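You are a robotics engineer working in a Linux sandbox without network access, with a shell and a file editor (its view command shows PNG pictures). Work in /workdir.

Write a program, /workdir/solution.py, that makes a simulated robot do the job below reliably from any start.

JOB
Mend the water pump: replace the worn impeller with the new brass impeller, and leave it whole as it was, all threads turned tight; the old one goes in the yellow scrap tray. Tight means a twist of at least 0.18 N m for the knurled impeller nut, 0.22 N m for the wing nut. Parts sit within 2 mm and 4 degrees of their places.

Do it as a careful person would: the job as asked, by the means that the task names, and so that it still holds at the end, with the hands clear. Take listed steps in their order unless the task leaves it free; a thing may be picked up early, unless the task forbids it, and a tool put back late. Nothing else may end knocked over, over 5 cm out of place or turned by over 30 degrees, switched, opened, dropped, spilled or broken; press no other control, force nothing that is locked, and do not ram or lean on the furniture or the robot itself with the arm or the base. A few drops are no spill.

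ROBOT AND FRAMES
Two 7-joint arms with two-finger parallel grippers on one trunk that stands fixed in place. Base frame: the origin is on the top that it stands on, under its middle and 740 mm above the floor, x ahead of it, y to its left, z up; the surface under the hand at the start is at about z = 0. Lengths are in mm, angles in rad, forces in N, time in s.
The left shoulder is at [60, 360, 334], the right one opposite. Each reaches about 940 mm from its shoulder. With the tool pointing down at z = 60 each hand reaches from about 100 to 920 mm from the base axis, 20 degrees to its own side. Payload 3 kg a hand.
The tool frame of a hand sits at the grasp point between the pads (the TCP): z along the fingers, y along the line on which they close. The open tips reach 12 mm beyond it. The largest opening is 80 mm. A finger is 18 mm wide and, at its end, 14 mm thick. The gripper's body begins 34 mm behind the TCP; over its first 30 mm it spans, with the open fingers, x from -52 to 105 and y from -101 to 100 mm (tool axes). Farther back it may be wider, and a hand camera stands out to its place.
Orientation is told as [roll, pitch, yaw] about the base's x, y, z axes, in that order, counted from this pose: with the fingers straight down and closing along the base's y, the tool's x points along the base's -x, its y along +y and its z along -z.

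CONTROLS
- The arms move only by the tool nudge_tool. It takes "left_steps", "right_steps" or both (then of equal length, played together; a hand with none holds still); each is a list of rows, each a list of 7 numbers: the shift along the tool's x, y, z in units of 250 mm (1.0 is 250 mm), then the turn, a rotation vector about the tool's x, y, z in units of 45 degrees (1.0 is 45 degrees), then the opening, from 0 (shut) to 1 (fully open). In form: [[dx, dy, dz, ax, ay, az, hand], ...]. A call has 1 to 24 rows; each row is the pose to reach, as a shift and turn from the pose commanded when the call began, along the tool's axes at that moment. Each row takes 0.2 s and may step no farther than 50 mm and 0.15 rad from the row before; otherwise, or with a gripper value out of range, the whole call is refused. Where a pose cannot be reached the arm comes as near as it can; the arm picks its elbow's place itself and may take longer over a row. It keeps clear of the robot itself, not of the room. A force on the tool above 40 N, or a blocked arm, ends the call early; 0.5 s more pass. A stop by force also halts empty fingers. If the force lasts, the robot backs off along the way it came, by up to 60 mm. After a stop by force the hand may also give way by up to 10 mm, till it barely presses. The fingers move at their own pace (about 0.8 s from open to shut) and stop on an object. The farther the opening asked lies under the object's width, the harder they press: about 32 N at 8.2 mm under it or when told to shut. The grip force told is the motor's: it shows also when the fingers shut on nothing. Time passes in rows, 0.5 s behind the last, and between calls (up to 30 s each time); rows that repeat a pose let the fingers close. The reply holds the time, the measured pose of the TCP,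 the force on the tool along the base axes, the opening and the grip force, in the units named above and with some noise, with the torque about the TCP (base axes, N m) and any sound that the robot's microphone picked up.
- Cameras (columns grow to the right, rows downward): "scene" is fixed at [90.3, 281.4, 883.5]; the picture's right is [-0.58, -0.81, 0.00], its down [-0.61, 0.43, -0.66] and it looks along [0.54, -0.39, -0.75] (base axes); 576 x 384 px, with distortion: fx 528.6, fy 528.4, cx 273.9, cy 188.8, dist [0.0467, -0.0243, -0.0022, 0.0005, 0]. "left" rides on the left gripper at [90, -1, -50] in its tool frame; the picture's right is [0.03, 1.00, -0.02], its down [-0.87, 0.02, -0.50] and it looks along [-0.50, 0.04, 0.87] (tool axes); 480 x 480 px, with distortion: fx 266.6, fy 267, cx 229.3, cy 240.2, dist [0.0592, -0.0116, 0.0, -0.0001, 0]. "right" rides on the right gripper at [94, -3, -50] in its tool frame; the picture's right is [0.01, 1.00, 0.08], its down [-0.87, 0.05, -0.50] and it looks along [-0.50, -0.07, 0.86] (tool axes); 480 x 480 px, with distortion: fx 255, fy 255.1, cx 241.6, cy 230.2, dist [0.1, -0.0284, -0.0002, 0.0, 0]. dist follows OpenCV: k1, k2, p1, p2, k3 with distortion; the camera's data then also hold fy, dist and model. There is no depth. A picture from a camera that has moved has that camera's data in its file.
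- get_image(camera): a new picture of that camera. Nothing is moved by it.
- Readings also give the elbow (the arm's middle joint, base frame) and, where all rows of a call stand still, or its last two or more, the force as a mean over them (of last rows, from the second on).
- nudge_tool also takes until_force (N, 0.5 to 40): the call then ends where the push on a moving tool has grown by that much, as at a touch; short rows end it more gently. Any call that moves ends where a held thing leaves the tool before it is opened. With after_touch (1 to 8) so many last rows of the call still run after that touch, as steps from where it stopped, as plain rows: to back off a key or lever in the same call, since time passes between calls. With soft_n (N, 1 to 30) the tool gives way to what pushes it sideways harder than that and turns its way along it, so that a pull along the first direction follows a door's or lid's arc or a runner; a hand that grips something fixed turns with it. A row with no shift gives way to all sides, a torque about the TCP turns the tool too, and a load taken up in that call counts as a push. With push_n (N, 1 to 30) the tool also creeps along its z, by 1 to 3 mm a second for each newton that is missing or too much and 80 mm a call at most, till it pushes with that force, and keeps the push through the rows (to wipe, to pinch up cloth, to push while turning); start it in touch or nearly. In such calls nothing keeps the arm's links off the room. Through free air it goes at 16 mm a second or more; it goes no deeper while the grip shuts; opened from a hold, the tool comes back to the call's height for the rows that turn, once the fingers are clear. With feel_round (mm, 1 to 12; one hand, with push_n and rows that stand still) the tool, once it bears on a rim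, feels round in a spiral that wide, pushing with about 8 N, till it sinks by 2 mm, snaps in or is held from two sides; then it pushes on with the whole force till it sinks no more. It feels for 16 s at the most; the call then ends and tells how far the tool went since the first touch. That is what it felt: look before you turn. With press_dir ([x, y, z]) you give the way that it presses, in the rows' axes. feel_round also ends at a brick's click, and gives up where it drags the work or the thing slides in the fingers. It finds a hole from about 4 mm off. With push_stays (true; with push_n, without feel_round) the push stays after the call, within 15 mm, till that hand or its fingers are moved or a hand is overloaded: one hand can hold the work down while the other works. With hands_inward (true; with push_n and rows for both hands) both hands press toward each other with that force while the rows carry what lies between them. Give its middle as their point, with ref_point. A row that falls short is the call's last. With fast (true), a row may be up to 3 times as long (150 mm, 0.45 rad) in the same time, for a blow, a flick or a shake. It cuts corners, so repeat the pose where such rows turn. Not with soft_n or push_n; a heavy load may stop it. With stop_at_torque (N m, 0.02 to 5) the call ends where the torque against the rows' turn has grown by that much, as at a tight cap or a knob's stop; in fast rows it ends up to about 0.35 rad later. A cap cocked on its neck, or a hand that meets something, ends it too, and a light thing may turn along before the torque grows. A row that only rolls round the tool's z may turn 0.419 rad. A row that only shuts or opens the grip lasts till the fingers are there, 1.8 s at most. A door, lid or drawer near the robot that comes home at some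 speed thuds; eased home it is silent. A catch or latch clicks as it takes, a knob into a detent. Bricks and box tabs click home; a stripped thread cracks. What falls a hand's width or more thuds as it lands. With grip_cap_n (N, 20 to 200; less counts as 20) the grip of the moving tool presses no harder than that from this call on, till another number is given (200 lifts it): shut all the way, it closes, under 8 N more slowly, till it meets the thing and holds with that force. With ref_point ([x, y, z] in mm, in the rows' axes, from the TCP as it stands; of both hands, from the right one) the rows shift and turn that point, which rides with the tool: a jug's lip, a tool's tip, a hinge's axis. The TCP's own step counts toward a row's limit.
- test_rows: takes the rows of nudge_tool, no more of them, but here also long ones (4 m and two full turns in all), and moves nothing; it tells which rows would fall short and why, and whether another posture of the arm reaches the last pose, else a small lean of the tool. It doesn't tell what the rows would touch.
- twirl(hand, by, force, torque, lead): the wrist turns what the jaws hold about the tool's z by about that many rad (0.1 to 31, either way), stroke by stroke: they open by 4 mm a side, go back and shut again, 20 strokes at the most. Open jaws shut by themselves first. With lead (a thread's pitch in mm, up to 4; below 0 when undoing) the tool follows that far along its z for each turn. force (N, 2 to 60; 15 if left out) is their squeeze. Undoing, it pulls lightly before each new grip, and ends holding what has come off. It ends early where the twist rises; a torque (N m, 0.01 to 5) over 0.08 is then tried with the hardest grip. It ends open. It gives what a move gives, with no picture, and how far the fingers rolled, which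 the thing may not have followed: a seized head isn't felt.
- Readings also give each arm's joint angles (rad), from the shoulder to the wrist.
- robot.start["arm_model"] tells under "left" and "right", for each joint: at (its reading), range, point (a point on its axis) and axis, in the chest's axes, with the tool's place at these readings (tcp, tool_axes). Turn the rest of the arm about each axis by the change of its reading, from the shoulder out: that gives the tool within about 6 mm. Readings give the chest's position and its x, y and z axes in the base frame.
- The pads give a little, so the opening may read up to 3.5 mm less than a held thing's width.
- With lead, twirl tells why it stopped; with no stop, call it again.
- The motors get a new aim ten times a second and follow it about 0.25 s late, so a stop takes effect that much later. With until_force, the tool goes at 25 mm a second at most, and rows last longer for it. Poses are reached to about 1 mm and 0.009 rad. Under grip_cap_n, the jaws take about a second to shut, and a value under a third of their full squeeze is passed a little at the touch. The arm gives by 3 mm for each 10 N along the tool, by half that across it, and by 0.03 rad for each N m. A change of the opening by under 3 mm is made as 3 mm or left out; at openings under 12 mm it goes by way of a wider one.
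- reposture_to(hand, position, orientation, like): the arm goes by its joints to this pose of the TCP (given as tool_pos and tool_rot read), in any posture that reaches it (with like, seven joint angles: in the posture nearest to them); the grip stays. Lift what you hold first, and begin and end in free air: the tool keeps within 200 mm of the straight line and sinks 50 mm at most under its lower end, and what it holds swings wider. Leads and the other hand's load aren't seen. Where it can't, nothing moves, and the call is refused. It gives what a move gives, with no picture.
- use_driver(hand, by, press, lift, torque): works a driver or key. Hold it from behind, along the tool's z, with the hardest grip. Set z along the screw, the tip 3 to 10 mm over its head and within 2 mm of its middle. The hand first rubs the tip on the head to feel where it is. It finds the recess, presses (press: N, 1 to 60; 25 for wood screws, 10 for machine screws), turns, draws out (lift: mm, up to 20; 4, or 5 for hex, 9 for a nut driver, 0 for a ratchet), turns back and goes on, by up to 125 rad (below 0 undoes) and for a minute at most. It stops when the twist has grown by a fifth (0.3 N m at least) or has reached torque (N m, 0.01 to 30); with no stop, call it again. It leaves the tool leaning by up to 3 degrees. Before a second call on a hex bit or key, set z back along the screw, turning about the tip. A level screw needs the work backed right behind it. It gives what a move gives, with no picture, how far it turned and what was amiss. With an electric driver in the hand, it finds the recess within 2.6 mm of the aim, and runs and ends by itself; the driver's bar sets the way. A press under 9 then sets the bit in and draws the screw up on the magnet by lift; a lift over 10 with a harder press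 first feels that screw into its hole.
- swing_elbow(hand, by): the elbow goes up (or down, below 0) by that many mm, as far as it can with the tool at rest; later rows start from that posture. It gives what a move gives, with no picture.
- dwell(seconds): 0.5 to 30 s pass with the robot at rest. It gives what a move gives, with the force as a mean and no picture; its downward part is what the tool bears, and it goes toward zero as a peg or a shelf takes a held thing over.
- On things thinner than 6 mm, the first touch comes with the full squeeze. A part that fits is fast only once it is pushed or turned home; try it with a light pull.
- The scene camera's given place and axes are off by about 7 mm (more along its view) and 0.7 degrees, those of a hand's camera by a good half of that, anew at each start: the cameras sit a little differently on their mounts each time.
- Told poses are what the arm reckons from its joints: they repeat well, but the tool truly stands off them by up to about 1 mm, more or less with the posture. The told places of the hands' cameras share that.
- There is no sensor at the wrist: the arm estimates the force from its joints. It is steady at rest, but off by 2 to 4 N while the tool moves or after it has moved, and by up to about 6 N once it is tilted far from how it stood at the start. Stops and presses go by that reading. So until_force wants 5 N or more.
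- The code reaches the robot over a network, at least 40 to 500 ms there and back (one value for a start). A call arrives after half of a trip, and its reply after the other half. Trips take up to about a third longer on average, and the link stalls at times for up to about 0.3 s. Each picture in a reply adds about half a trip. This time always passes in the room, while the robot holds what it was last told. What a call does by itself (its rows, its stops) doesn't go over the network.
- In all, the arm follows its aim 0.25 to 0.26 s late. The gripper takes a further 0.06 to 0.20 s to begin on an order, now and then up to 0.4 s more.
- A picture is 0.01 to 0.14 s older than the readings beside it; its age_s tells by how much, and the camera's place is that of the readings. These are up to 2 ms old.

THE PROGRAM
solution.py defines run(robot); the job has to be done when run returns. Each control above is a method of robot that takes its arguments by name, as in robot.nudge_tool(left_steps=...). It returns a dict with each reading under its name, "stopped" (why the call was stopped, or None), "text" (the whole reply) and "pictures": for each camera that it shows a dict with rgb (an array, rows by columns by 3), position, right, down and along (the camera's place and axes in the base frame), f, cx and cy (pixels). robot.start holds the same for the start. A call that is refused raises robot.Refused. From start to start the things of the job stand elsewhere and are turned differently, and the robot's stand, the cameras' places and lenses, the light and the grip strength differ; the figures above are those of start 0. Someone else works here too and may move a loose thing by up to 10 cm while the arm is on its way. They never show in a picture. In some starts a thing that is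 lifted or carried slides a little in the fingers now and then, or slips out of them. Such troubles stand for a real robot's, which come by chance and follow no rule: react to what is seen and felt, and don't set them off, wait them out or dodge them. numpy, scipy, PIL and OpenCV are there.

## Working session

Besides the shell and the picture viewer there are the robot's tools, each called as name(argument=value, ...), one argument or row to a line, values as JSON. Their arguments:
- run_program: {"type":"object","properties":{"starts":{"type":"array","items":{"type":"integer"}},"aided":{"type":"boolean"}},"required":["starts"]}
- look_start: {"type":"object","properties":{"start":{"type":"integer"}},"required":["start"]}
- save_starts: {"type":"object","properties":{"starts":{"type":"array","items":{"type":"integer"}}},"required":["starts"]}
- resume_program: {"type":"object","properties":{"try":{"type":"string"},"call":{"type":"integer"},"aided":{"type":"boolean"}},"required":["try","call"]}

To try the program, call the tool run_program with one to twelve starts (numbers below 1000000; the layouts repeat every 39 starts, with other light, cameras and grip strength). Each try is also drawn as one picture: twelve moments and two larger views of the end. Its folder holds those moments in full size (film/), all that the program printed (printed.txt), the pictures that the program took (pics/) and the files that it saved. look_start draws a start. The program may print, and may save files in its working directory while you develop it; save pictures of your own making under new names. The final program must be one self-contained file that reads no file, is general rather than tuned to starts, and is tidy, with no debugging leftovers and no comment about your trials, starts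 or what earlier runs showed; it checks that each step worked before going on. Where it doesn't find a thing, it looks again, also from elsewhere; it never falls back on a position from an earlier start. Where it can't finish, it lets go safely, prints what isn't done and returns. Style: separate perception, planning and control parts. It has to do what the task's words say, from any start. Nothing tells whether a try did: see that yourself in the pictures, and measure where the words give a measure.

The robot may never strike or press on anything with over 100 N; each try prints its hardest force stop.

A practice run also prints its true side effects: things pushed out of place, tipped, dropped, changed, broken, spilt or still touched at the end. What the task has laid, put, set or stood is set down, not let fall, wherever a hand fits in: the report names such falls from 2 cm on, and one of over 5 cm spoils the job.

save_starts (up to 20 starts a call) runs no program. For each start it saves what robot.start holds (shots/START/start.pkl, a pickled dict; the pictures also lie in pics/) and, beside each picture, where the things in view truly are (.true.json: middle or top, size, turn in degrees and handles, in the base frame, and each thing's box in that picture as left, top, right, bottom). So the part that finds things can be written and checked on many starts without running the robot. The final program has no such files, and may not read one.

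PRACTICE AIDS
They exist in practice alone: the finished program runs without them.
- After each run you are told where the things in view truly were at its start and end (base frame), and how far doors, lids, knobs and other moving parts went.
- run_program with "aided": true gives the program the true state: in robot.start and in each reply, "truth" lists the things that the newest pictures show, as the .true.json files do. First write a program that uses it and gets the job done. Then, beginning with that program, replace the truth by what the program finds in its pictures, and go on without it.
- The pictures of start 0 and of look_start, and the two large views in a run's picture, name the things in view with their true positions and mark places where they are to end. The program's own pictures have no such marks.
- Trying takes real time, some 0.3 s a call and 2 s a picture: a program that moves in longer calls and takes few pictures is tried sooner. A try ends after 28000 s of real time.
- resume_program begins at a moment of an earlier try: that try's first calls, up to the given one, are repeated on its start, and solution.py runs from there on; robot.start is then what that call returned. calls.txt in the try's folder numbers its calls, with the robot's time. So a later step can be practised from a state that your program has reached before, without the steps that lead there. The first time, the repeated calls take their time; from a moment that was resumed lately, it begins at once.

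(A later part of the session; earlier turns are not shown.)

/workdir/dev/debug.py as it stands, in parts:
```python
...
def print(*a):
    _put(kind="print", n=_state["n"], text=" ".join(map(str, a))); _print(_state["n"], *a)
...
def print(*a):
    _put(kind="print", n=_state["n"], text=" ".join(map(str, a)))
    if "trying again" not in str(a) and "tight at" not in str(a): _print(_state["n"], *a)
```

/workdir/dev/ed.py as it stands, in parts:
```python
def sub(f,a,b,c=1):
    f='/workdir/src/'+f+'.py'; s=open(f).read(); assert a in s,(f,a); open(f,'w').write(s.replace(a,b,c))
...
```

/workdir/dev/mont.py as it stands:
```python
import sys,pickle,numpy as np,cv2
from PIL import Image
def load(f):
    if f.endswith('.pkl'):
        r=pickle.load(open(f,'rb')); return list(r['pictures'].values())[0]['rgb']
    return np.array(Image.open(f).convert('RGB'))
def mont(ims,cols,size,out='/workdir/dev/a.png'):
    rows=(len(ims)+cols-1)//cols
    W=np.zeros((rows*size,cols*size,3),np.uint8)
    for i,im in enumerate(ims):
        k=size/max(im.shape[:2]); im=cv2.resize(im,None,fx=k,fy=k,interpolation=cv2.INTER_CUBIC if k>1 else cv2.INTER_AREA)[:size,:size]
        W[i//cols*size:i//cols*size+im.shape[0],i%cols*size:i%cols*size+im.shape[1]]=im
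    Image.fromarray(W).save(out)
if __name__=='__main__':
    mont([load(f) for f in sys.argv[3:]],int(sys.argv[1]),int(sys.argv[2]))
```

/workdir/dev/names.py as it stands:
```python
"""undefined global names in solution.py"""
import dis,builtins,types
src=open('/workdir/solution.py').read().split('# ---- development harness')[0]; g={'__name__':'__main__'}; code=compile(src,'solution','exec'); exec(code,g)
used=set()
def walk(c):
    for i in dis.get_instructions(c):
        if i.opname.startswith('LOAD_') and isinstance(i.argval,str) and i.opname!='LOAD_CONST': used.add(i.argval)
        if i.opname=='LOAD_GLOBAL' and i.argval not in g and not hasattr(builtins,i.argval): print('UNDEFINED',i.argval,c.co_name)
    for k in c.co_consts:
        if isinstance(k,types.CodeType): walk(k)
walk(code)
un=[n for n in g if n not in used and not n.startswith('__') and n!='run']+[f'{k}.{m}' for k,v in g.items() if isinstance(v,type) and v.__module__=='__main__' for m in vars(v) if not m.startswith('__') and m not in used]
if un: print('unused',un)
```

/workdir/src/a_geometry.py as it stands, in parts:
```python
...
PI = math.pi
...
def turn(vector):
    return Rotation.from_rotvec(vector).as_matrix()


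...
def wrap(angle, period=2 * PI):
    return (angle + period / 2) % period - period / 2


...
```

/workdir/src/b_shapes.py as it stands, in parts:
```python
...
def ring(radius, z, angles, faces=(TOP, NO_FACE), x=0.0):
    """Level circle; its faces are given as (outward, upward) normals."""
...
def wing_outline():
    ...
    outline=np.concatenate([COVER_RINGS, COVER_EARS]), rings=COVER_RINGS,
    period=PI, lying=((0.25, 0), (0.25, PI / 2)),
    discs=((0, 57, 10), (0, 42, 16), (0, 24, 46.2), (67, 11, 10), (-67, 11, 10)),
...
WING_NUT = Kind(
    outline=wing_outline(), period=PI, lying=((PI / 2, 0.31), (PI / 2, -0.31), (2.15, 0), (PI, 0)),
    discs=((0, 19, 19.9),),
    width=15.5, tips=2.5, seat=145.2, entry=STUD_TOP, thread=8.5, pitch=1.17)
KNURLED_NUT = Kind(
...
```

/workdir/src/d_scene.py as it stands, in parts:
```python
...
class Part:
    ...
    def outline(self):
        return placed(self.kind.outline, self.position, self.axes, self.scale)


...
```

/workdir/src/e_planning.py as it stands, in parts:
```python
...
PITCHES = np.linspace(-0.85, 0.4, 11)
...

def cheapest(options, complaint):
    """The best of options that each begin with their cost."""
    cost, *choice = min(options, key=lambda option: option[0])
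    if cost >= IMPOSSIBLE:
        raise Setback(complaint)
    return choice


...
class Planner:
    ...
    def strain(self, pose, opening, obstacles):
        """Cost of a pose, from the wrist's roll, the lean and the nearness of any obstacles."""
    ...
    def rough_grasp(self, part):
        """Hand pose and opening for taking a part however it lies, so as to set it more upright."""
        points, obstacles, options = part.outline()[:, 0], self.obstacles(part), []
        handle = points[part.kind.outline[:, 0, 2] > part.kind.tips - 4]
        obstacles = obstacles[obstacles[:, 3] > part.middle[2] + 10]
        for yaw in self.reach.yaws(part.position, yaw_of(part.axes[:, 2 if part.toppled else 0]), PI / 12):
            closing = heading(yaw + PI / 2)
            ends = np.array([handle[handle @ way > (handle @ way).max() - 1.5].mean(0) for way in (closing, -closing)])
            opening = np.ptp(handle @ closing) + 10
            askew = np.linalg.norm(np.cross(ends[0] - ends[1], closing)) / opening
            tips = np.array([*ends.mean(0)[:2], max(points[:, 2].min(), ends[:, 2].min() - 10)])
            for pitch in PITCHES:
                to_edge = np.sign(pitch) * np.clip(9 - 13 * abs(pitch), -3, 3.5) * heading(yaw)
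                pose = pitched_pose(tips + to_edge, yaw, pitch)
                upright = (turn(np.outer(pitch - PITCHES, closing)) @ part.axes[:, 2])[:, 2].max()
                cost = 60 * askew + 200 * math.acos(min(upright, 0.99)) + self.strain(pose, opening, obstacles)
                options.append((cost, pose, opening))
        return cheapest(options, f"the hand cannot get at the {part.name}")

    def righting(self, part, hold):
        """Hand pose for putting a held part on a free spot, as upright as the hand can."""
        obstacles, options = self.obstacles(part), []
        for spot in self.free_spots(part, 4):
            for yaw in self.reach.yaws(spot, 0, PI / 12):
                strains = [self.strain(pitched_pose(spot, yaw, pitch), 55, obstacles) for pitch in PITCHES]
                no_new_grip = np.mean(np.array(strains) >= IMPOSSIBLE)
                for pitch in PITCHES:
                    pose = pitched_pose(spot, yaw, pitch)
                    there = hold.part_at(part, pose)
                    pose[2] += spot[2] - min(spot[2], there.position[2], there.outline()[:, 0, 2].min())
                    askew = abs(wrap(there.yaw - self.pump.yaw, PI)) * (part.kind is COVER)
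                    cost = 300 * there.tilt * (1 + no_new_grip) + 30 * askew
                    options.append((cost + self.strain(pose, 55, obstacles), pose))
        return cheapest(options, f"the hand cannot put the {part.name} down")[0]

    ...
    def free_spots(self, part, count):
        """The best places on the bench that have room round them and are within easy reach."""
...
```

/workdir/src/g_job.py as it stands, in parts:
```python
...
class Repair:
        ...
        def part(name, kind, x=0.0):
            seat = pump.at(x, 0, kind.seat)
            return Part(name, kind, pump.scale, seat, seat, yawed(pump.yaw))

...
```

```bash
cd /workdir && cat src/c_vision.py src/f_control.py; cat dev/build.sh
```

```text
# --------------------------------------------------------------------------------------
# Perception: pictures and edges
# --------------------------------------------------------------------------------------

def blurred(image, sigma):
    return cv2.GaussianBlur(np.asarray(image, np.float32), (0, 0), sigma)


def nearest(image, pixels):
    rows = np.clip(pixels[..., 1] + 0.5, 0, image.shape[0] - 1).astype(int)
    columns = np.clip(pixels[..., 0] + 0.5, 0, image.shape[1] - 1).astype(int)
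    return image[rows, columns]


def sampled(image, pixels):
    return cv2.remap(image, pixels.astype(np.float32), None, cv2.INTER_LINEAR)


class View:
    """A picture freed of lens distortion, with the camera that took it."""

    def __init__(self, picture):
        rgb = np.asarray(picture["rgb"], np.uint8)
        fx, fy, cx, cy = picture["f"], picture.get("fy", picture["f"]), picture["cx"], picture["cy"]
        self.focal, self.middle = np.array([fx, fy]), np.array([cx, cy])
        self.told_position = np.array(picture["position"], float)
        self.told_axes = np.array([picture[name] for name in ("right", "down", "along")])
        self.position, self.axes = self.told_position, self.told_axes
        lens = np.array([[fx, 0, cx], [0, fy, cy], [0, 0, 1]])
        bend = np.array(picture.get("dist", np.zeros(5)), float)
        maps = cv2.initUndistortRectifyMap(lens, bend, None, lens, rgb.shape[1::-1], cv2.CV_32FC1)
        rgb = cv2.remap(rgb, *maps, cv2.INTER_CUBIC, borderMode=cv2.BORDER_REPLICATE)
        inside = cv2.remap(np.ones(rgb.shape[:2], np.uint8), *maps, cv2.INTER_NEAREST)
        self.valid = cv2.erode(inside, np.ones((5, 5)), borderValue=0)
        self.tone = np.log(rgb.astype(np.float32) + 25)
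        smooth = blurred(self.tone, 0.8)
        gx, gy = (cv2.Sobel(smooth, cv2.CV_32F, k, 1 - k, scale=0.125) for k in (1, 0))
        xx, yy, xy = (gx * gx).sum(2), (gy * gy).sum(2), (gx * gy).sum(2)
        self.grain = np.dstack([xx - yy, 2 * xy]) / (xx + yy + 0.06 ** 2)[..., None]

    def correct(self, mount):
        """Apply the camera's mounting error: a shift and a turn in its own axes."""
        self.position = self.told_position + mount[:3] @ self.told_axes
        self.axes = turn(mount[3:]) @ self.told_axes

    def project(self, points):
        local = (points - self.position) @ self.axes.T
        return local[..., :2] / np.maximum(local[..., 2:], 1) * self.focal + self.middle

    def shows(self, points):
        return nearest(self.valid, self.project(points)) > 0

    def covered_by(self, corners):
        """Mask of the pixels that a convex body takes up."""
        hull = cv2.convexHull(np.clip(self.project(corners), -1e4, 1e4).round().astype(np.int32))
        return cv2.fillConvexPoly(np.zeros_like(self.valid), hull, 1) > 0

    def hide(self, corners):
        self.valid[self.covered_by(corners)] = 0

    def hide_fingers(self, pose, width):
        for side in (-1, 1):
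            corners = [(x, side * (width / 2 + y), z) for x in (-11, 11)
                       for y, z in ((-1, 13), (17, 13), (-1, -25), (34, -25))]
            self.hide(pose[:3] + corners @ hand_axes(pose).T)

    def clutter(self, points):
        """How thickly edges of all directions lie round the points."""
        crossing = blurred(np.linalg.norm(self.grain, axis=2), 7) - np.linalg.norm(blurred(self.grain, 7), axis=2)
        return nearest(crossing, self.project(points))

    def edges_of(self, outline, shifts=0.0):
        """Pixels, picture normals and visibility of an outline's points."""
        points = outline[:, 0] + shifts
        pixels = self.project(points)
        along = self.project(points + 0.1 * outline[:, 1]) - pixels
        along /= np.hypot(along[..., :1], along[..., 1:]) + 1e-9
        first, second = (np.einsum("...k,...k", self.position - points, outline[:, k]) > 0
                         for k in (2, 3))
        visible = (first != second) & (nearest(self.valid, pixels) > 0)
        return pixels, along[..., ::-1] * [-1, 1], visible


def edge_scores(views, outlines, positions, slack=0.0):
    """How well the pictures' edges run along each outline at each position, from -1 to 1."""
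    total, count = np.zeros((2, len(outlines), len(positions)))
    for view in views:
        distance = np.linalg.norm(positions.mean(0) - view.position)
        grain = blurred(view.grain, 0.5 + 0.4 * slack * view.focal[0] / distance)
        for k, outline in enumerate(outlines):
            for first in range(0, len(positions), 500):
                batch = slice(first, first + 500)
                pixels, normals, visible = view.edges_of(outline, positions[batch, None])
                seen, nx, ny = nearest(grain, pixels), normals[..., 0], normals[..., 1]
                agreement = seen[..., 0] * (nx * nx - ny * ny) + seen[..., 1] * 2 * nx * ny
                total[k, batch] += (agreement * visible).sum(1)
                count[k, batch] += visible.sum(1)
    return total / np.maximum(count, np.maximum(0.6 * count.max(1, keepdims=True), 15))


def nearby_edges(view, outline, reach):
    """For each outline point the best edge within reach pixels: place, normal and weight."""
    pixels, normals, visible = view.edges_of(outline)
    steps = np.arange(-reach - 1.5, reach + 1.6, 0.5)
    path = pixels[:, None] + steps[None, :, None] * normals[:, None]
    aside = (normals[:, ::-1] * [1, -1])[:, None]
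    tone = sum(sampled(view.tone, path + k * aside) for k in (-1, 0, 1)) / 3
    slope = np.linalg.norm(tone[:, 4:] + tone[:, 3:-1] - tone[:, 1:-3] - tone[:, :-4], axis=2) / 3
    before, peak, after, steps = slope[:, :-2], slope[:, 1:-1], slope[:, 2:], steps[3:-3]
    merit = (peak >= before) * (peak > after) * peak * np.exp(-1.4 * (steps / reach) ** 2)
    best = np.arange(len(merit)), merit.argmax(1)
    before, peak, after = before[best], peak[best], after[best]
    between = 0.25 * (before - after) / np.minimum(before - 2 * peak + after, -1e-6)
    offset = steps[best[1]] + np.clip(between, -0.25, 0.25)
    weight = visible * (merit[best] > 0) * peak ** 2 / (peak ** 2 + 0.04 ** 2)
    return pixels + offset[:, None] * normals, normals, weight * np.linalg.norm(outline[:, 1], axis=1)


def fit_edges(views, build, guess, spread, reaches):
    """Adjust the parameters of build(parameters) until its outline lies on the edges."""
    guess, spread = np.array(guess, float), np.array(spread, float)
    values = guess.copy()

    def misses(parameters, edges):
        points = build(parameters)[:, 0]
        return np.concatenate([((view.project(points) - pixels) * normals).sum(1)
                               for view, (pixels, normals, _) in zip(views, edges)])

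    for reach in reaches:
        outline = build(values)
        edges = [nearby_edges(view, outline, reach) for view in views]
        strength = np.concatenate([weight for _, _, weight in edges])
        miss = misses(values, edges)
        slopes = np.array([misses(values + d, edges) - miss for d in np.diag(spread / 1e3)]).T * 1e3
        step = np.zeros(len(values))
        for _ in range(4):
            weighted = slopes.T * strength / (1 + (4 * (miss + slopes @ step) / reach) ** 2)
            step = -np.linalg.solve(weighted @ slopes + np.eye(len(values)),
                                    weighted @ miss + (values - guess) / spread)
        values = values + step * spread
    return values


def peaks(scores, positions, spacing, count):
    """Indices of the best scores whose positions keep a distance from each other."""
    scores, chosen = scores.copy(), []
    while len(chosen) < count and np.isfinite(scores.max()):
        chosen.append(int(scores.argmax()))
        scores[np.linalg.norm(positions - positions[chosen[-1]], axis=1) < spacing] = -np.inf
    return chosen


# --------------------------------------------------------------------------------------
# Control: one arm
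# --------------------------------------------------------------------------------------

def stations(start, end, stride=45.0, swing=0.4):
    """Poses from start to end, in steps that a row may take."""
    span = end - start
    shift, lean, roll = np.linalg.norm(span[:3]), np.linalg.norm(span[3:5]), abs(span[5])
    count = max(shift / stride, (lean + roll) / min(swing, 0.14))
    if lean < 1e-9:
        count = min(count, max(shift / min(stride, 0.8), roll / swing))
    count = max(1, math.ceil(count))
    return [start + span * (k + 1) / count for k in range(count)]


class Arm:
    """Moves one hand by absolute poses, and keeps its last readings."""

    def __init__(self, robot, side):
        self.robot, self.side, self.reply = robot, side, robot.start
        self.reach = Reach(robot.start, side)
        self.mount = np.zeros(6)
        self.aim = self.pose
        self.opening = self.width
        self.elbow_astray = False
        self.first_bearing = self.reach.bearing(self.aim)

    def reading(self, name):
        return np.array(self.reply[f"{self.side}_{name}"], float)

    @property
    def pose(self):
        position = self.reading("tool_pos")
        axes = Rotation.from_euler("xyz", self.reading("tool_rot")).as_matrix() @ FINGERS_DOWN
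        return hand_pose(position, axes, self.reach.middle_yaw(position))

    @property
    def width(self):
        return float(self.reading("width"))

    def command(self, control, **arguments):
        try:
            self.reply = control(**arguments)
        except self.robot.Refused as refusal:
            raise Refusal(f"the arm refused a move ({refusal})") from None
        sideways = heading(self.reach.bearing(self.pose) + PI / 2)
        self.elbow_astray |= abs((self.reading("elbow") - self.reach.shoulder) @ sideways) > 70
        if not self.opening and "left the tool" in str(self.reply["stopped"]):
            self.aim = self.pose
            raise Setback("it slipped out of the fingers")
        return not self.reply["stopped"]

    def play(self, poses, **options):
        """Run through the poses; False if the arm was stopped or fell short on the way."""
        for first in range(0, len(poses), 24):
            batch, axes = poses[first:first + 24], hand_axes(self.aim)
            rows = [np.r_[(pose[:3] - self.aim[:3]) @ axes / 250,
                          Rotation.from_matrix(axes.T @ hand_axes(pose)).as_rotvec() / (PI / 4),
                          np.clip(self.opening / WIDEST, 0, 1)].tolist() for pose in batch]
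            ran = self.command(self.robot.nudge_tool, **{f"{self.side}_steps": rows}, **options)
            exact = ran and "push_n" not in options and "out of reach" not in self.reply["text"]
            self.aim = batch[-1] if exact else self.pose
            if not ran or np.linalg.norm((self.aim - batch[-1])[:3]) > 4:
                return False
        return True

    def go(self, *poses, stride=45.0, swing=0.4, **options):
        path = [self.aim]
        for pose in poses:
            path += stations(path[-1], pose, stride, swing)
        return self.play(path[1:], **options)

    def insist(self, *poses, **options):
        if not self.go(*poses, **options):
            raise Setback("the arm met something") if self.reply["stopped"] else Refusal("the arm fell short")

    def grip(self, opening):
        self.opening = opening
        self.play([self.aim])

    def swing_to(self, pose, halvings=2):
        """Move by the joints, so that the elbow stays up and away from the walls."""
        orientation = Rotation.from_matrix(hand_axes(pose) @ FINGERS_DOWN).as_euler("xyz")
        try:
            ran = self.command(self.robot.reposture_to, hand=self.side, position=pose[:3].tolist(),
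                               orientation=orientation.tolist(), like=self.reach.posture(pose).tolist())
        except Refusal:
            if not halvings:
                raise
            self.swing_to(self.reach.leaned((self.aim + pose) / 2), halvings - 1)
            return self.swing_to(pose, halvings - 1)
        self.aim, self.elbow_astray = pose if ran else self.pose, not ran
        if not ran:
            raise Setback("the arm met something")

    def cross(self, end):
        """Go to a pose through free air; a held part is turned first and then carried straight."""
        start = self.aim
        if self.opening and (self.elbow_astray or np.linalg.norm(end[:3] - start[:3]) > 25):
            return self.swing_to(end)
        roll = self.reach.roll(end) - self.reach.roll(start)
        if self.elbow_astray or abs(roll) > 0.2:
            self.swing_to(changed(start, yaw=start[5] + roll))
        self.insist(end)

    def travel(self, pose, level, free_down_to=np.inf):
        """Up to a safe level, across, and down again while feeling for obstacles."""
        start, end = self.reach.raised(self.aim, level), self.reach.raised(pose, level)
        if start[2] > self.aim[2] + 2 or self.opening > self.width + 3:
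            self.insist(start, stride=25)
        for stage in (*self.reach.detour(start, end), end):
            self.cross(stage)
        if max(pose[2], free_down_to) < level - 30:
            self.insist(self.reach.leaned(changed(pose, z=max(pose[2], free_down_to))), stride=20)
        if pose[2] < self.aim[2]:
            self.insist(pose, stride=20, until_force=14)

    def settle(self, pose):
        """Come down to a pose in stages, each making up for the error of the one before."""
        for height in (8, 4, 0):
            self.insist(changed(pose, rise=height), stride=5, until_force=10)
            if height:
                self.aim = self.aim + 0.7 * (self.pose - self.aim)

    def lower(self, pose):
        """Go down gently to a touch or a little past the pose; return the height left over it."""
        self.go(changed(pose, rise=-4), stride=1.5, until_force=7)
        return self.pose[2] - pose[2]

    def feel_in(self):
        """Feel round for the hole and push the held part down into it."""
        down = (-UP @ hand_axes(self.aim)).tolist()
        self.play([self.aim] * 3, push_n=8, feel_round=4, press_dir=down)

    def unload_twist(self, opening):
        """Open the fingers and return the clockwise twist that they were giving."""
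        loaded = self.reading("moment")[2]
        self.grip(opening)
        return loaded - self.reading("moment")[2]

    def look(self):
        view = View(self.robot.get_image(camera=self.side)["pictures"][self.side])
        view.correct(self.mount)
        view.hide_fingers(self.pose, self.width)
        return view

    def fold_away(self, work):
        """Draw the hand up and in, and turn it aside if the work is that near."""
        for bearing in self.first_bearing + np.sign(self.reach.shoulder[1]) * np.arange(0, 1.5, 0.1):
            position = self.reach.shoulder + 260 * heading(bearing) + 245 * UP
            if apart(position, work) > 350:
                break
        self.swing_to(upright_pose(position, bearing))


#!/bin/bash
cd /workdir
if [ "$1" = final ]; then cat src/*.py > solution.py; else cat src/*.py dev/debug.py $1 > solution.py; fi
python3 -m py_compile solution.py && wc -l solution.py
python3 dev/names.py
```

```bash
cd /workdir && cat src/d_scene.py
```

```text
# --------------------------------------------------------------------------------------
# Perception: the pump, the bench and the loose things
# --------------------------------------------------------------------------------------

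@dataclass
class Pump:
    """The pump's foot on the bench. Its studs lie along its x, its outlet toward its -y."""
    position: np.ndarray
    yaw: float
    scale: float

    def at(self, x, y, z):
        return self.position + yawed(self.yaw) @ (x, y, z) * self.scale

    def cover_outline(self, outline):
        return placed(outline, self.at(0, 0, COVER.seat), yawed(self.yaw), self.scale)

    def body(self):
        return np.array([self.at(*(radius * heading(k * PI / 6) + z * UP)) for k in range(12)
                         for radius, z in ((48, 10), (60, 112), (60, 148), (24, PUMP_TOP))])

    def bears(self, part):
        """Whether a part sits on its seat or, if it is a nut, on its thread."""
        square = part.kind is not COVER or abs(wrap(part.yaw - self.yaw, PI)) < 0.06
        return square and part.on_pump and part.rise < (part.kind.thread + 2) * part.scale


@dataclass(eq=False)
class Part:
    name: str
    kind: Kind
    scale: float
    seat: np.ndarray
    position: np.ndarray
    axes: np.ndarray
    twist: float = 0.0
    lost: bool = False      # it may lie anywhere and in any way
    fallen: bool = False    # it was not set down where it lies

    @property
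    def yaw(self):
        return yaw_of(self.axes[:, 0])

    @property
    def tilt(self):
        return math.acos(np.clip(self.axes[2, 2], -1, 1))

    @property
    def toppled(self):
        return self.tilt * self.kind.radius > 4

    @property
    def middle(self):
        return self.position + self.axes[:, 2] * self.kind.height * self.scale / 2

    def posed(self, middle, axes):
        return replace(self, position=middle - axes[:, 2] * self.kind.height * self.scale / 2, axes=axes)

    @property
    def rise(self):
        return self.position[2] - self.seat[2]

    @property
    def on_pump(self):
        return apart(self.position, self.seat) < 4 and self.rise > -4 and not self.toppled

    def outline(self):
        return placed(self.kind.outline, self.position, self.axes, self.scale)


@dataclass
class Tray:
    position: np.ndarray
    yaw: float
    side: float

    def holds(self, points):
        local = (points - self.position) @ yawed(self.yaw)
        return np.abs(local[..., :2]).max(-1) < self.side / 2


def tealness(view, points):
    tone = nearest(blurred(view.tone, 1.2), view.project(points))
    return tone[..., 1] - tone[..., 0]


def pump_candidates(views, count):
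    """Places where the pictures show an upright teal body of the pump's size, best first."""
    places = grid((300, 0, 0), 750, 10)
    feet = places.reshape(-1, 3)
    body = [45 * heading(k * PI / 6) + z * UP for k in range(12) for z in (125, 150)]
    body += [(-35, y, z) for y in (-30, 0, 30) for z in (50, 90)]
    beside = [(0, y, z) for y in (-85, 85) for z in (50, 100, 150)]
    beside += [r * heading(a) + z * UP for a in (-1, -0.35, 0.35, 1) for r, z in ((90, 160), (-90, 20))]
    votes = np.zeros(len(feet))
    for view in views:
        away = (feet - view.position) * [1, 1, 0] / (apart(feet, view.position)[:, None] + 1e-6)
        frames = np.stack([away, np.cross(UP, away), 0 * away + UP], 1)
        levels = []
        for pattern, rank in ((body, 6), (beside, 8)):
            points = feet[:, None] + np.array(pattern) @ frames
            shown = view.shows(points)
            level = np.sort(np.where(shown, tealness(view, points), np.inf), 1)[:, rank]
            levels.append(np.where(shown.mean(1) > 0.7, level, np.nan))
        votes += np.clip(np.nan_to_num(levels[0] - levels[1]), -0.05, 0.35)
    votes = blurred(votes.reshape(places.shape[:2]), 1).ravel()
    return feet[peaks(votes, feet, 120, count)]


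def stud_outline(rises=(0.5, 0.5)):
    """Wing nut hubs and stud ends, in the cover's frame."""
    end = ring(2.85, STUD_TOP - COVER.seat, 10, (TOP, WALL))
    return np.concatenate([
        placed(outline, (x, 0, z), np.eye(3)) for x, rise in zip((-STUD_OFFSET, STUD_OFFSET), rises)
        for outline, z in ((end, 0), (WING_HUB, WING_NUT.seat - COVER.seat + rise))])


def stud_yaw(views, pump):
    outline = np.concatenate([stud_outline(), COVER_EARS])
    yaws = np.arange(0, PI, 0.02)
    outlines = [placed(outline, 0, yawed(yaw), pump.scale) for yaw in yaws]
    return yaws[edge_scores(views, outlines, pump.at(0, 0, COVER.seat)[None], 2).argmax()]


def sight_pump(view, spot):
    """The pump near a spot, roughly, from one picture; None if it is not there."""
    best = (-1, None)
    for scale in np.arange(0.92, 1.22, 0.04):
        feet = grid(spot + COVER.seat * scale * UP, 75, 3).reshape(-1, 3)
        scores = edge_scores([view], [placed(COVER_RINGS, 0, np.eye(3), scale)], feet, 4)
        best = max(best, (scores.max(), (*feet[scores.argmax(), :2], 0, scale)))
    *position, scale = fit_edges([view], lambda v: Pump(v[:3], 0, v[3]).cover_outline(COVER_RINGS),
                                 best[1], (5, 5, 6, 0.05), (6, 5, 4, 3, 2))
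    pump = Pump(np.array(position), 0, scale)
    pump.yaw = stud_yaw([view], pump)
    return pump if match([view], pump.cover_outline(COVER_RINGS)) > 0.2 else None


def measure_pump(views, pump, mount):
    """Fit the pump and the camera's mounting error to pictures from all round it."""
    def build(values):
        for view in views:
            view.correct(values[:6])
        studs = [stud_outline(values[11:])] if len(values) > 11 else []
        return Pump(values[6:9], *values[9:11]).cover_outline(np.concatenate([COVER_RINGS, *studs]))

    def misses(values):
        middle = build(values)[:, 0].mean(0)
        return np.r_[np.ravel([view.project(middle) for view in views]) - sightings, (values - guess) / spread]

    guess = np.array([*mount, *pump.position, pump.yaw, pump.scale])
    spread = [5, 5, 9, 0.01, 0.01, 0.01, 12, 12, 12, 0.03, 0.05]
    rings = build(guess)
    places = grid(rings[:, 0].mean(0), 33, 1.5).reshape(-1, 3)
    rings[:, 0] -= places.mean(0)
    sightings = np.ravel([view.project(places[edge_scores([view], [rings], places, 3).argmax()])
                          for view in views])
    values = least_squares(misses, guess, x_scale=spread, loss="cauchy", f_scale=3).x
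    values = fit_edges(views, build, values, spread, (6, 5, 4, 3, 2))
    values[9] = stud_yaw(views, Pump(values[6:9], *values[9:11]))
    values = fit_edges(views, build, [*values, 0.5, 0.5], spread + [2, 2], (4, 3, 3, 2, 2, 1.5, 1.5))
    if match(views, build(values)) < 0.45:
        raise Setback("the pictures of the pump do not agree")
    either_way = [Pump(values[6:9], values[9] + half, values[10]) for half in (0, PI)]
    return max(either_way, key=lambda way: outlet_shown(views, way)), values[:6]


def outlet_shown(views, pump):
    pipe = np.array([pump.at(-18, -y, 128) for y in range(70, 110, 5)])
    return np.median(np.concatenate([tealness(view, pipe)[view.shows(pipe)] for view in views]))


def morphed(mask, operation, cells):
    disc = cv2.getStructuringElement(cv2.MORPH_ELLIPSE, (int(cells) | 1,) * 2)
    return cv2.morphologyEx(mask.astype(np.uint8), operation, disc)


class Bench:
    """Map of the bench: bare wood is where its grain agrees between the pictures."""
    CELL = 2.5

    def __init__(self, views, pump):
        self.z = pump.position[2]
        self.places = grid(pump.position, 600, self.CELL)
        body = [pump.at(*(80 * heading(k * PI / 6) + z * UP)) for k in range(12) for z in (0, 165)]
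        tones, shown = [], []
        for view in views:
            pixels = view.project(self.places)
            tones.append(sampled(blurred(view.tone, 0.7), pixels))
            shown.append(nearest((view.valid > 0) & ~view.covered_by(np.array(body)), pixels))
        tones, shown = np.array(tones), np.array(shown)
        self.wood = self.commonest(tones[shown & (apart(self.places, pump.position) < 190)])
        shade = (tones - self.wood).mean(-1)
        tint = np.linalg.norm(tones - self.wood - shade[..., None], axis=-1)
        wooden = shown & (np.abs(shade) < 0.4) & (tint < 0.14)
        self.top = (self.agreement(shade, wooden) > 0.45) & wooden.any(0)
        pale = (shown & (tones[..., 2] > self.wood[2] + 0.3)).sum(0) > 0.5 * shown.sum(0)
        self.leaflet = self.leaflet_discs(pale, pump)
        self.add_top(apart(self.places, pump.position) < 115 * pump.scale)

    @staticmethod
    def commonest(tones):
        tones = tones[::len(tones) // 600 + 1]
        alike = np.linalg.norm(tones[:, None] - tones, axis=2) < 0.2
        return tones[alike[alike.sum(1).argmax()]].mean(0)

    @staticmethod
    def agreement(shades, masks):
        grains = []
        masks = [morphed(mask, cv2.MORPH_ERODE, 3) for mask in masks]
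        for shade, mask in zip(shades, masks):
            grain = (shade - blurred(shade * mask, 3) / (blurred(mask, 3) + 1e-3)) * mask
            grains.append(grain / np.sqrt(blurred(grain ** 2, 4) / (blurred(mask, 4) + 1e-3) + 1e-5))
        power = sum(grain ** 2 for grain in grains)
        others = np.maximum(np.sum(masks, 0, dtype=int) - 1, 0)
        return blurred(sum(grains) ** 2 - power, 5) / (blurred(power * others, 5) + 0.5)

    def add_top(self, cells):
        """Count the cells under a known thing as part of the top."""
        top = morphed(self.top | cells, cv2.MORPH_CLOSE, 25 / self.CELL)
        labels = cv2.connectedComponents(morphed(top, cv2.MORPH_OPEN, 30 / self.CELL))[1]
        self.top = labels == labels[len(labels) // 2, len(labels) // 2]

    def depths(self, mask):
        return cv2.distanceTransform(mask.astype(np.uint8), cv2.DIST_L2, 5) * self.CELL

    def read(self, cells, points):
        return nearest(cells, (points - self.places[0, 0])[..., :2] / self.CELL)

    def room(self, points):
        """Distance from the points to where the known top ends."""
        return self.read(self.depths(self.top), points)

    def round_about(self, centre, reach):
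        """Places near a centre that are on the known top or may belong to it."""
        places = grid((*centre[:2], self.z), reach, 4).reshape(-1, 3)
        return places[(self.read(blurred(self.top, 20), places) > 0.15) | (apart(places, centre) < 80)]

    def leaflet_discs(self, pale, pump):
        """Upright cylinders (x, y, radius, top) for the pale sheet that leans behind the outlet."""
        points = pump.position + grid((0, -450, 0), 380, 10)[::-1] @ yawed(pump.yaw).T
        sheet = morphed(self.read(morphed(pale, cv2.MORPH_OPEN, 3), points), cv2.MORPH_DILATE, 3)
        _, labels, sizes, _ = cv2.connectedComponentsWithStats(morphed(sheet, cv2.MORPH_CLOSE, 15))
        sheet = (labels > 0) & (sizes[labels, cv2.CC_STAT_AREA] > 200)
        heights = np.minimum(30 * np.cumsum(sheet, 0), 300)
        near = sheet & (apart(points, pump.position) < 450)
        return np.c_[points[near][:, :2], np.zeros(near.sum()), self.z + heights[near]]


def find_tray(views, bench):
    """The yellow square on the bench, or None."""
    floor = bench.places[::2, ::2] + 10 * UP
    total, count = np.zeros((2, *floor.shape[:2]))
    for view in views:
        tone, shown = sampled(view.tone, view.project(floor)) - bench.wood, view.shows(floor)
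        total += np.clip(tone[..., :2].min(2) - tone[..., 2], 0, 0.6) * shown
        count += shown
    yellow = (blurred(total, 7) / (blurred(count, 7) + 0.15 * len(views))).ravel()
    rims = floor.reshape(-1, 3) + (TRAY_RIM - 10) * UP
    found = [(*fit_tray(views, rims[k]), yellow[k]) for k in peaks(yellow, rims, 150, 2)]
    score, tray, _ = max(found, key=lambda entry: entry[0] * entry[2])
    return tray if score > 0.55 else None


def fit_tray(views, centre):
    square = repeated(4, line((0.5, -0.38, 0), (0.5, 0.38, 0), 8))

    def build(values):
        return placed(square, (*values[:2], centre[2]), yawed(values[2]), values[3])

    places = grid(centre, 24, 4).reshape(-1, 3)
    shapes = [(yaw, side) for yaw in np.arange(0, PI / 2, 0.08) for side in range(135, 170, 8)]
    scores = edge_scores(views, [placed(square, 0, yawed(yaw), side) for yaw, side in shapes], places, 4)
    shape, place = np.unravel_index(scores.argmax(), scores.shape)
    x, y, yaw, side = values = fit_edges(views, build, [*places[place, :2], *shapes[shape]],
                                         (4, 4, 0.1, 8), (5, 3, 2))
    return match(views, build(values)), Tray(np.array([x, y, centre[2] - TRAY_RIM]), yaw, side)


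def match(views, outline):
    """How well a placed outline lies on the pictures' edges."""
    centre = outline[:, 0].mean(0)
    return edge_scores(views, [placed(outline, -centre, np.eye(3))], centre[None])[0, 0]


def spun(axes, period, radius, step):
    """The axes turned about the upright through a period, in steps that move a rim by step."""
    count = max(1, round(period * radius / (1.2 * step)))
    return [yawed(period * (k - count // 2) / count) @ axes for k in range(count)]


def all_stances(part, step):
    kind, stances = part.kind, []
    for tilt, spin in ((0, 0), *kind.lying):
        axes = yawed(part.yaw) @ turn([tilt, 0, 0]) @ yawed(spin)
        stances += spun(axes, 2 * PI if tilt % PI else kind.period, kind.radius, step)
    return stances


def search_part(views, part, stances, grounds, step, count):
    """The likeliest poses of a part among the given axes and the places that it may rest on."""
    middles = grounds + UP * part.kind.height * part.scale / 2
    scores = edge_scores(views, [part.posed(0, axes).outline() for axes in stances], middles, step)
    return [part.posed(middles[k], stances[scores[:, k].argmax()])
            for k in peaks(scores.max(0), middles, 1.2 * step, count)]


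def refine_part(views, part, spread):
    """Score and pose of a part, fitted within the spread of its x, y, z and tilt."""
    def moved(values):
        return part.posed(values[:3], part.axes @ turn(values[3:]))

    spread = np.array([*spread, spread[3], 0.1 * bool(part.kind.period)]) + 1e-5
    fitted = moved(fit_edges(views, lambda values: moved(values).outline(), [*part.middle, 0, 0, 0],
                             spread, (4, 3, 2, 2, 1.5)))
    return match(views, fitted.outline()), fitted


def best_first(sightings):
    return sorted(sightings, key=lambda sighting: -sighting[0])


def locate_part(views, part, stances, grounds, step, spread, count):
    guesses = search_part(views, part, stances, grounds, step, count)
    return best_first(refine_part(views, guess, spread) for guess in guesses)[0]


def locate_on_seat(views, part):
    kind = part.kind
    feet = part.seat + np.arange(-1, (kind.entry - kind.seat) * part.scale, 1.0)[:, None] * UP
    stances = spun(yawed(part.yaw), kind.period, kind.radius, 1.0)
    return locate_part(views, part, stances, feet, 1.0, (0.5, 0.5, 2, 0), 2)


def locate_standing(views, part, centre, tray):
    """A part that stands on the bench or in the tray, near a place on the bench."""
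    kind = part.kind
    feet = grid(centre, 14, kind.search_step).reshape(-1, 3)
    feet[tray.holds(feet), 2] += TRAY_FLOOR
    stances = spun(yawed(part.yaw), kind.period, kind.radius, kind.search_step)
    return locate_part(views, part, stances, feet, kind.search_step, (3, 3, 0.3, 0), 5)


def locate_lying(views, part, centre, heights):
    """A part that lies in any way near a place, at about one of the heights over it."""
    step = max(3, part.kind.search_step)
    grounds = np.concatenate([grid(centre + z * UP, 12, step).reshape(-1, 3) for z in heights])
    score, seen = locate_part(views, part, all_stances(part, step), grounds, step, (3, 3, 3, 0.2), 3 * len(heights))
    times_shown = sum(view.shows(seen.outline()[:, 0]).mean() for view in views)
    return score * min(1, times_shown / 1.6), seen


def locate_in_hand(view, part):
    feet = part.position - np.arange(-3, 14, 0.6)[:, None] * UP
    stances = spun(part.axes, 1.1 if part.kind is WING_NUT else 0, part.kind.radius, 0.6)
    return locate_part([view], part, stances, feet, 0.6, (1, 0.5, 2, 0), 3)


def likely_places(views, part, places, count):
    """Those of the places where the pictures show a large part's rings or a small part's clutter."""
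    middles = places + UP * part.kind.height * part.scale / 2
    shown = np.array([view.shows(middles) for view in views])
    if part.kind.rings is None:
        scores = np.where(shown, [view.clutter(middles) for view in views], np.inf).min(0)
    else:
        scores = edge_scores(views, [placed(part.kind.rings, 0, np.eye(3), part.scale)], places, 5)[0]
    return places[peaks(np.where(shown.sum(0) > 1, scores, -np.inf), places, 20, count)]
```

```bash
cd /workdir && cat dev/debug.py dev/ed.py dev/prints.py dev/tight.py dev/x_drop.py; ls; ls runs 2>/dev/null | tail -20
```

```text
# ---- development harness ----
import pickle as _pk, sys as _sys, time as _time, traceback as _tb
_log = open("log.pkl", "wb")
_state = {"n": 0, "job": None}
def _put(**k):
    _pk.dump(k, _log); _log.flush()
def _stack():
    f = _sys._getframe(2); out = []
    while f:
        if f.f_globals is globals() and not f.f_code.co_name.startswith(("<", "_")): out.append(f.f_code.co_name)
        f = f.f_back
    return [n for n in out[::-1] if n not in ("run", "play", "go", "insist", "transfer", "command")]
class _Proxy:
    def __init__(s, r): s._r = r; s.start = r.start; s.Refused = r.Refused
    def __getattr__(s, name):
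        def _call(**kw):
            rep = getattr(s._r, name)(**kw); _state["n"] += 1; j = _state["job"]
            slim = {k: v for k, v in rep.items() if k != "pictures"}
            pics = {c: {k: v for k, v in p.items() if k != "rgb"} for c, p in (rep.get("pictures") or {}).items()}
            for c, p in (rep.get("pictures") or {}).items(): pics[c]["png"] = cv2.imencode(".png", np.asarray(p["rgb"], np.uint8))[1]
            arm = j and j.arm
            _put(kind="call", n=_state["n"], name=name, kw=kw, rep=slim, pics=pics, stack=_stack(), cpu=_time.process_time(),
                 side=arm and arm.side, pose=arm and arm.pose, width=arm and arm.width, mount=arm and arm.mount,
                 held=j and j.held and j.held.name, hold=j and j.hold and (j.hold.position.copy(), j.hold.axes.copy()))
            return rep
        return _call
def _wrap(name):
    f = globals()[name]
    def _g(*a, **k):
        r = f(*a, **k)
        def flat(x):
            if isinstance(x, Part): return dict(name=x.name, position=x.position, axes=x.axes, seat=x.seat, scale=x.scale)
            if isinstance(x, (Pump, Tray, Hold)): return dict(vars(x))
            if isinstance(x, (tuple, list)): return [flat(y) for y in x]
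            return x if isinstance(x, (float, int, np.ndarray, np.floating, str, type(None))) else None
        _put(kind="see", n=_state["n"], name=name, result=flat(r), args=flat(a), stack=_stack())
        return r
    globals()[name] = _g
for _n in ("sight_pump", "measure_pump", "find_tray", "locate_on_seat", "locate_in_hand", "locate_standing", "locate_lying"):
    if _n in globals(): _wrap(_n)
_init = Repair.__init__
def _init2(s, r): _init(s, r); _state["job"] = s
Repair.__init__ = _init2
_print = print
def print(*a):
    _put(kind="print", n=_state["n"], text=" ".join(map(str, a))); _print(_state["n"], *a)
_run = run
def run(robot):
    _put(kind="start", rep={k: v for k, v in robot.start.items() if k != "pictures"})
    try: _run(_Proxy(robot))
    except Exception as e: print("CRASH", repr(e)[:200], [f"{f.name}:{f.lineno}" for f in _tb.extract_tb(e.__traceback__)[-4:]])
    j = _state["job"]
    if j and j.plan: _put(kind="bench", top=np.packbits(j.plan.bench.top), shape=j.plan.bench.top.shape, wood=j.plan.bench.wood, standing=j.plan.bench.leaflet)
def print(*a):
    _put(kind="print", n=_state["n"], text=" ".join(map(str, a)))
    if "trying again" not in str(a) and "tight at" not in str(a): _print(_state["n"], *a)
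def sub(f,a,b,c=1):
    f='/workdir/src/'+f+'.py'; s=open(f).read(); assert a in s,(f,a); open(f,'w').write(s.replace(a,b,c))
def between(f,a,b,new):
    f='/workdir/src/'+f+'.py'; s=open(f).read(); i=s.index(a); j=s.index(b,i+1) if b else len(s); open(f,'w').write(s[:i]+new+s[j:])
from lg import *
import collections
C=collections.Counter()
for d in sum([sorted(glob.glob('/workdir/runs/'+a)) for a in sys.argv[1:]],[]):
    try: R=records(d)
    except Exception: continue
    L=[f"{r['n']}:{r['text'].replace('; trying again','').replace('it slipped out of the fingers','SLIP')[:60]}" for r in R if r['kind']=='print' and 'tight at' not in r['text'] and 'mended' not in r['text']]
    T=[r['text'].split()[-3] for r in R if r['kind']=='print' and 'tight at' in r['text']]
    print(d.split('/')[-1],*T,*L[:7],sep=' | ')
from env import *
for d in sorted(sum([glob.glob('/workdir/runs/'+p) for p in sys.argv[1:]],[])):
    C=[r for r in records(d) if r['kind']=='call' and r['name']!='get_image']; o=''
    for a,r in zip(C,C[1:]):
        s=r['side']; M=lambda r:'%.2f'%r['rep'][s+'_moment'][2]
        if 'tighten' in r['stack'] and not (0 in [x[6] for x in r['kw'][s+'_steps']] or 0 in [x[6] for x in a['kw'].get(s+'_steps',[])]):
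            if 'tighten' not in a['stack']: o+=' | ('+M(a)+')'
            o+=(' -> ' if 'unload_twist' in r['stack'] else ' ')+M(r)
    print(d[-11:],o,[r['n'] for r in C if 'crack' in r['rep']['text']])

def _exp(self):
    rng=np.random.default_rng(int(abs(self.robot.start['left_tool_pos'][0])*10)+int(self.robot.start['pictures']['left']['f']*100))
    done=set(); carry=Repair.carry
    def dropping(self,part,goal,clear):
        if part.name in done: return carry(self,part,goal,clear)
        done.add(part.name); arm=self.arm
        share=rng.choice([rng.uniform(0,.15),rng.uniform(.7,1),rng.uniform(.8,1)]) if part.kind.thread else rng.choice([rng.uniform(0,.06),rng.uniform(.8,1)])
        p=changed(arm.aim,z=self.level+max(0,self.hold.position[2]-25)); p[:2]+=share*(goal.position[:2]-p[:2])
        if share>.6 and part.kind.thread: p[3:5]=rng.normal(size=2)*.3
        arm.travel(arm.reach.leaned(p),p[2])
        arm.grip(arm.width+8); _print(part.name[:6],'drop at %.2f'%share)
        raise Setback('dropped')
    Repair.carry=dropping
    self.pursue(self.survey,tries=3)
    for part in (*self.wing_nuts,self.cover,self.nut):
        try: self.pursue(self.park,part,tries=9); _print('  ok')
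        except GiveUp as e:
            print('  FAIL',e); self.recover()
            if part is self.cover: return
    self.pursue(self.scrap,self.worn,tries=9)
    self.look(self.plan.pump.position,420,0)
Repair.run=_exp
__pycache__
dev
pics
runs
shots
solution.py
src
start0
040_start37
041_start32
042_start1
042_start110
042_start17
042_start25
042_start29
042_start32
042_start38
042_start5
042_start71
042_start9
043_start13
043_start23
043_start27
043_start3
043_start30
043_start34
043_start38
043_start6
```

```bash
cd /workdir/dev && python3 - <<'E'
from ed import *
sub('e_planning','''def cheapest(options, complaint):''','''def unrest(tilt):
    """How badly a tilt suits for letting a part go: nearly upright is best, flat on its side next."""
    return np.where(tilt < 0.78, tilt, 0.9 + np.abs(tilt - 1.5))


def cheapest(options, complaint):''')
sub('e_planning','''                upright = (turn(np.outer(pitch - PITCHES, closing)) @ part.axes[:, 2])[:, 2].max()
                cost = 60 * askew + 200 * math.acos(min(upright, 0.99)) + self.strain(pose, opening, obstacles)
''','''                ups = turn(np.outer(pitch - PITCHES, closing)) @ part.axes[:, 2]
                tilts = np.arccos(np.clip(ups[:, 2], -1, 0.99))
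                cost = 60 * askew + 200 * unrest(tilts).min() + self.strain(pose, opening, obstacles)
''')
sub('e_planning','cost = 300 * there.tilt * (1 + no_new_grip)','cost = 300 * unrest(there.tilt) * (1 + no_new_grip)')
sub('e_planning','self.free_spots(part, 4)','self.free_spots(part, 6)')
E
cd .. && dev/build.sh && python3 - <<'E'
import sys; sys.path.insert(0,'/workdir/dev')
import os; os.chdir('/workdir/dev')
from env import *
# resting poses of the wing nut hull
from scipy.spatial import ConvexHull
P=WING_NUT.outline[:,0]
P=np.vstack([P,ring(8.08,0,48)[:,0],ring(8.08,10.2,48)[:,0]])
H=ConvexHull(P)
com=np.array([0,0,7.5])
seen=[]
for eq,s in zip(H.equations,H.simplices):
    n=eq[:3]; d=-(n@com+eq[3]); q=com+n*d
    if (H.equations[:,:3]@q+H.equations[:,3]).max()<0.05:
        up=-n; t=math.acos(up[2]); sp=math.atan2(up[0],up[1])
        k=(round(t,1),round(wrap(sp,PI),1))
        if k not in seen: seen.append(k); print(k,round(d,1))
E
```

```text
1901 solution.py
(2.2, 0.0) 8.2
(0.9, -1.6) 11.0
(1.6, -0.4) 8.1
(2.0, -0.2) 8.5
(1.6, 0.3) 8.1
(0.9, 1.1) 11.0
(1.6, -0.3) 8.1
(1.6, 0.4) 8.1
(0.9, 1.5) 11.0
(0.9, 1.4) 11.0
(0.9, 1.2) 11.0
(0.9, 1.3) 11.0
(1.9, -0.2) 8.5
(1.6, -0.2) 8.1
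(2.0, 0.2) 8.5
(0.9, -1.1) 11.0
(0.9, -1.4) 11.0
(0.9, -1.5) 11.0
(1.9, 0.2) 8.5
(1.6, 0.2) 8.1
(0.9, -1.3) 11.0
(0.9, -1.2) 11.0
(1.6, -0.1) 8.1
(3.1, 0.0) 12.4
(1.6, 0.1) 8.1
(0.0, 0.0) 7.5
```

```bash
cd /workdir/dev && python3 - <<'E'
from ed import *
sub('b_shapes','''    outline=wing_outline(), period=PI, lying=((PI / 2, 0.31), (PI / 2, -0.31), (2.15, 0), (PI, 0)),
''','''    outline=wing_outline(),
    period=PI, lying=((1.0, 1.25), (1.0, -1.25), (PI / 2, 0.31), (PI / 2, -0.31), (2.15, 0), (PI, 0)),
''')
sub('b_shapes','lying=((0.25, 0), (0.25, PI / 2)),','lying=((0.22, 0), (0.22, PI / 2), (0.4, 0)),')
E
cd .. && dev/build.sh
```

```text
1902 solution.py
```

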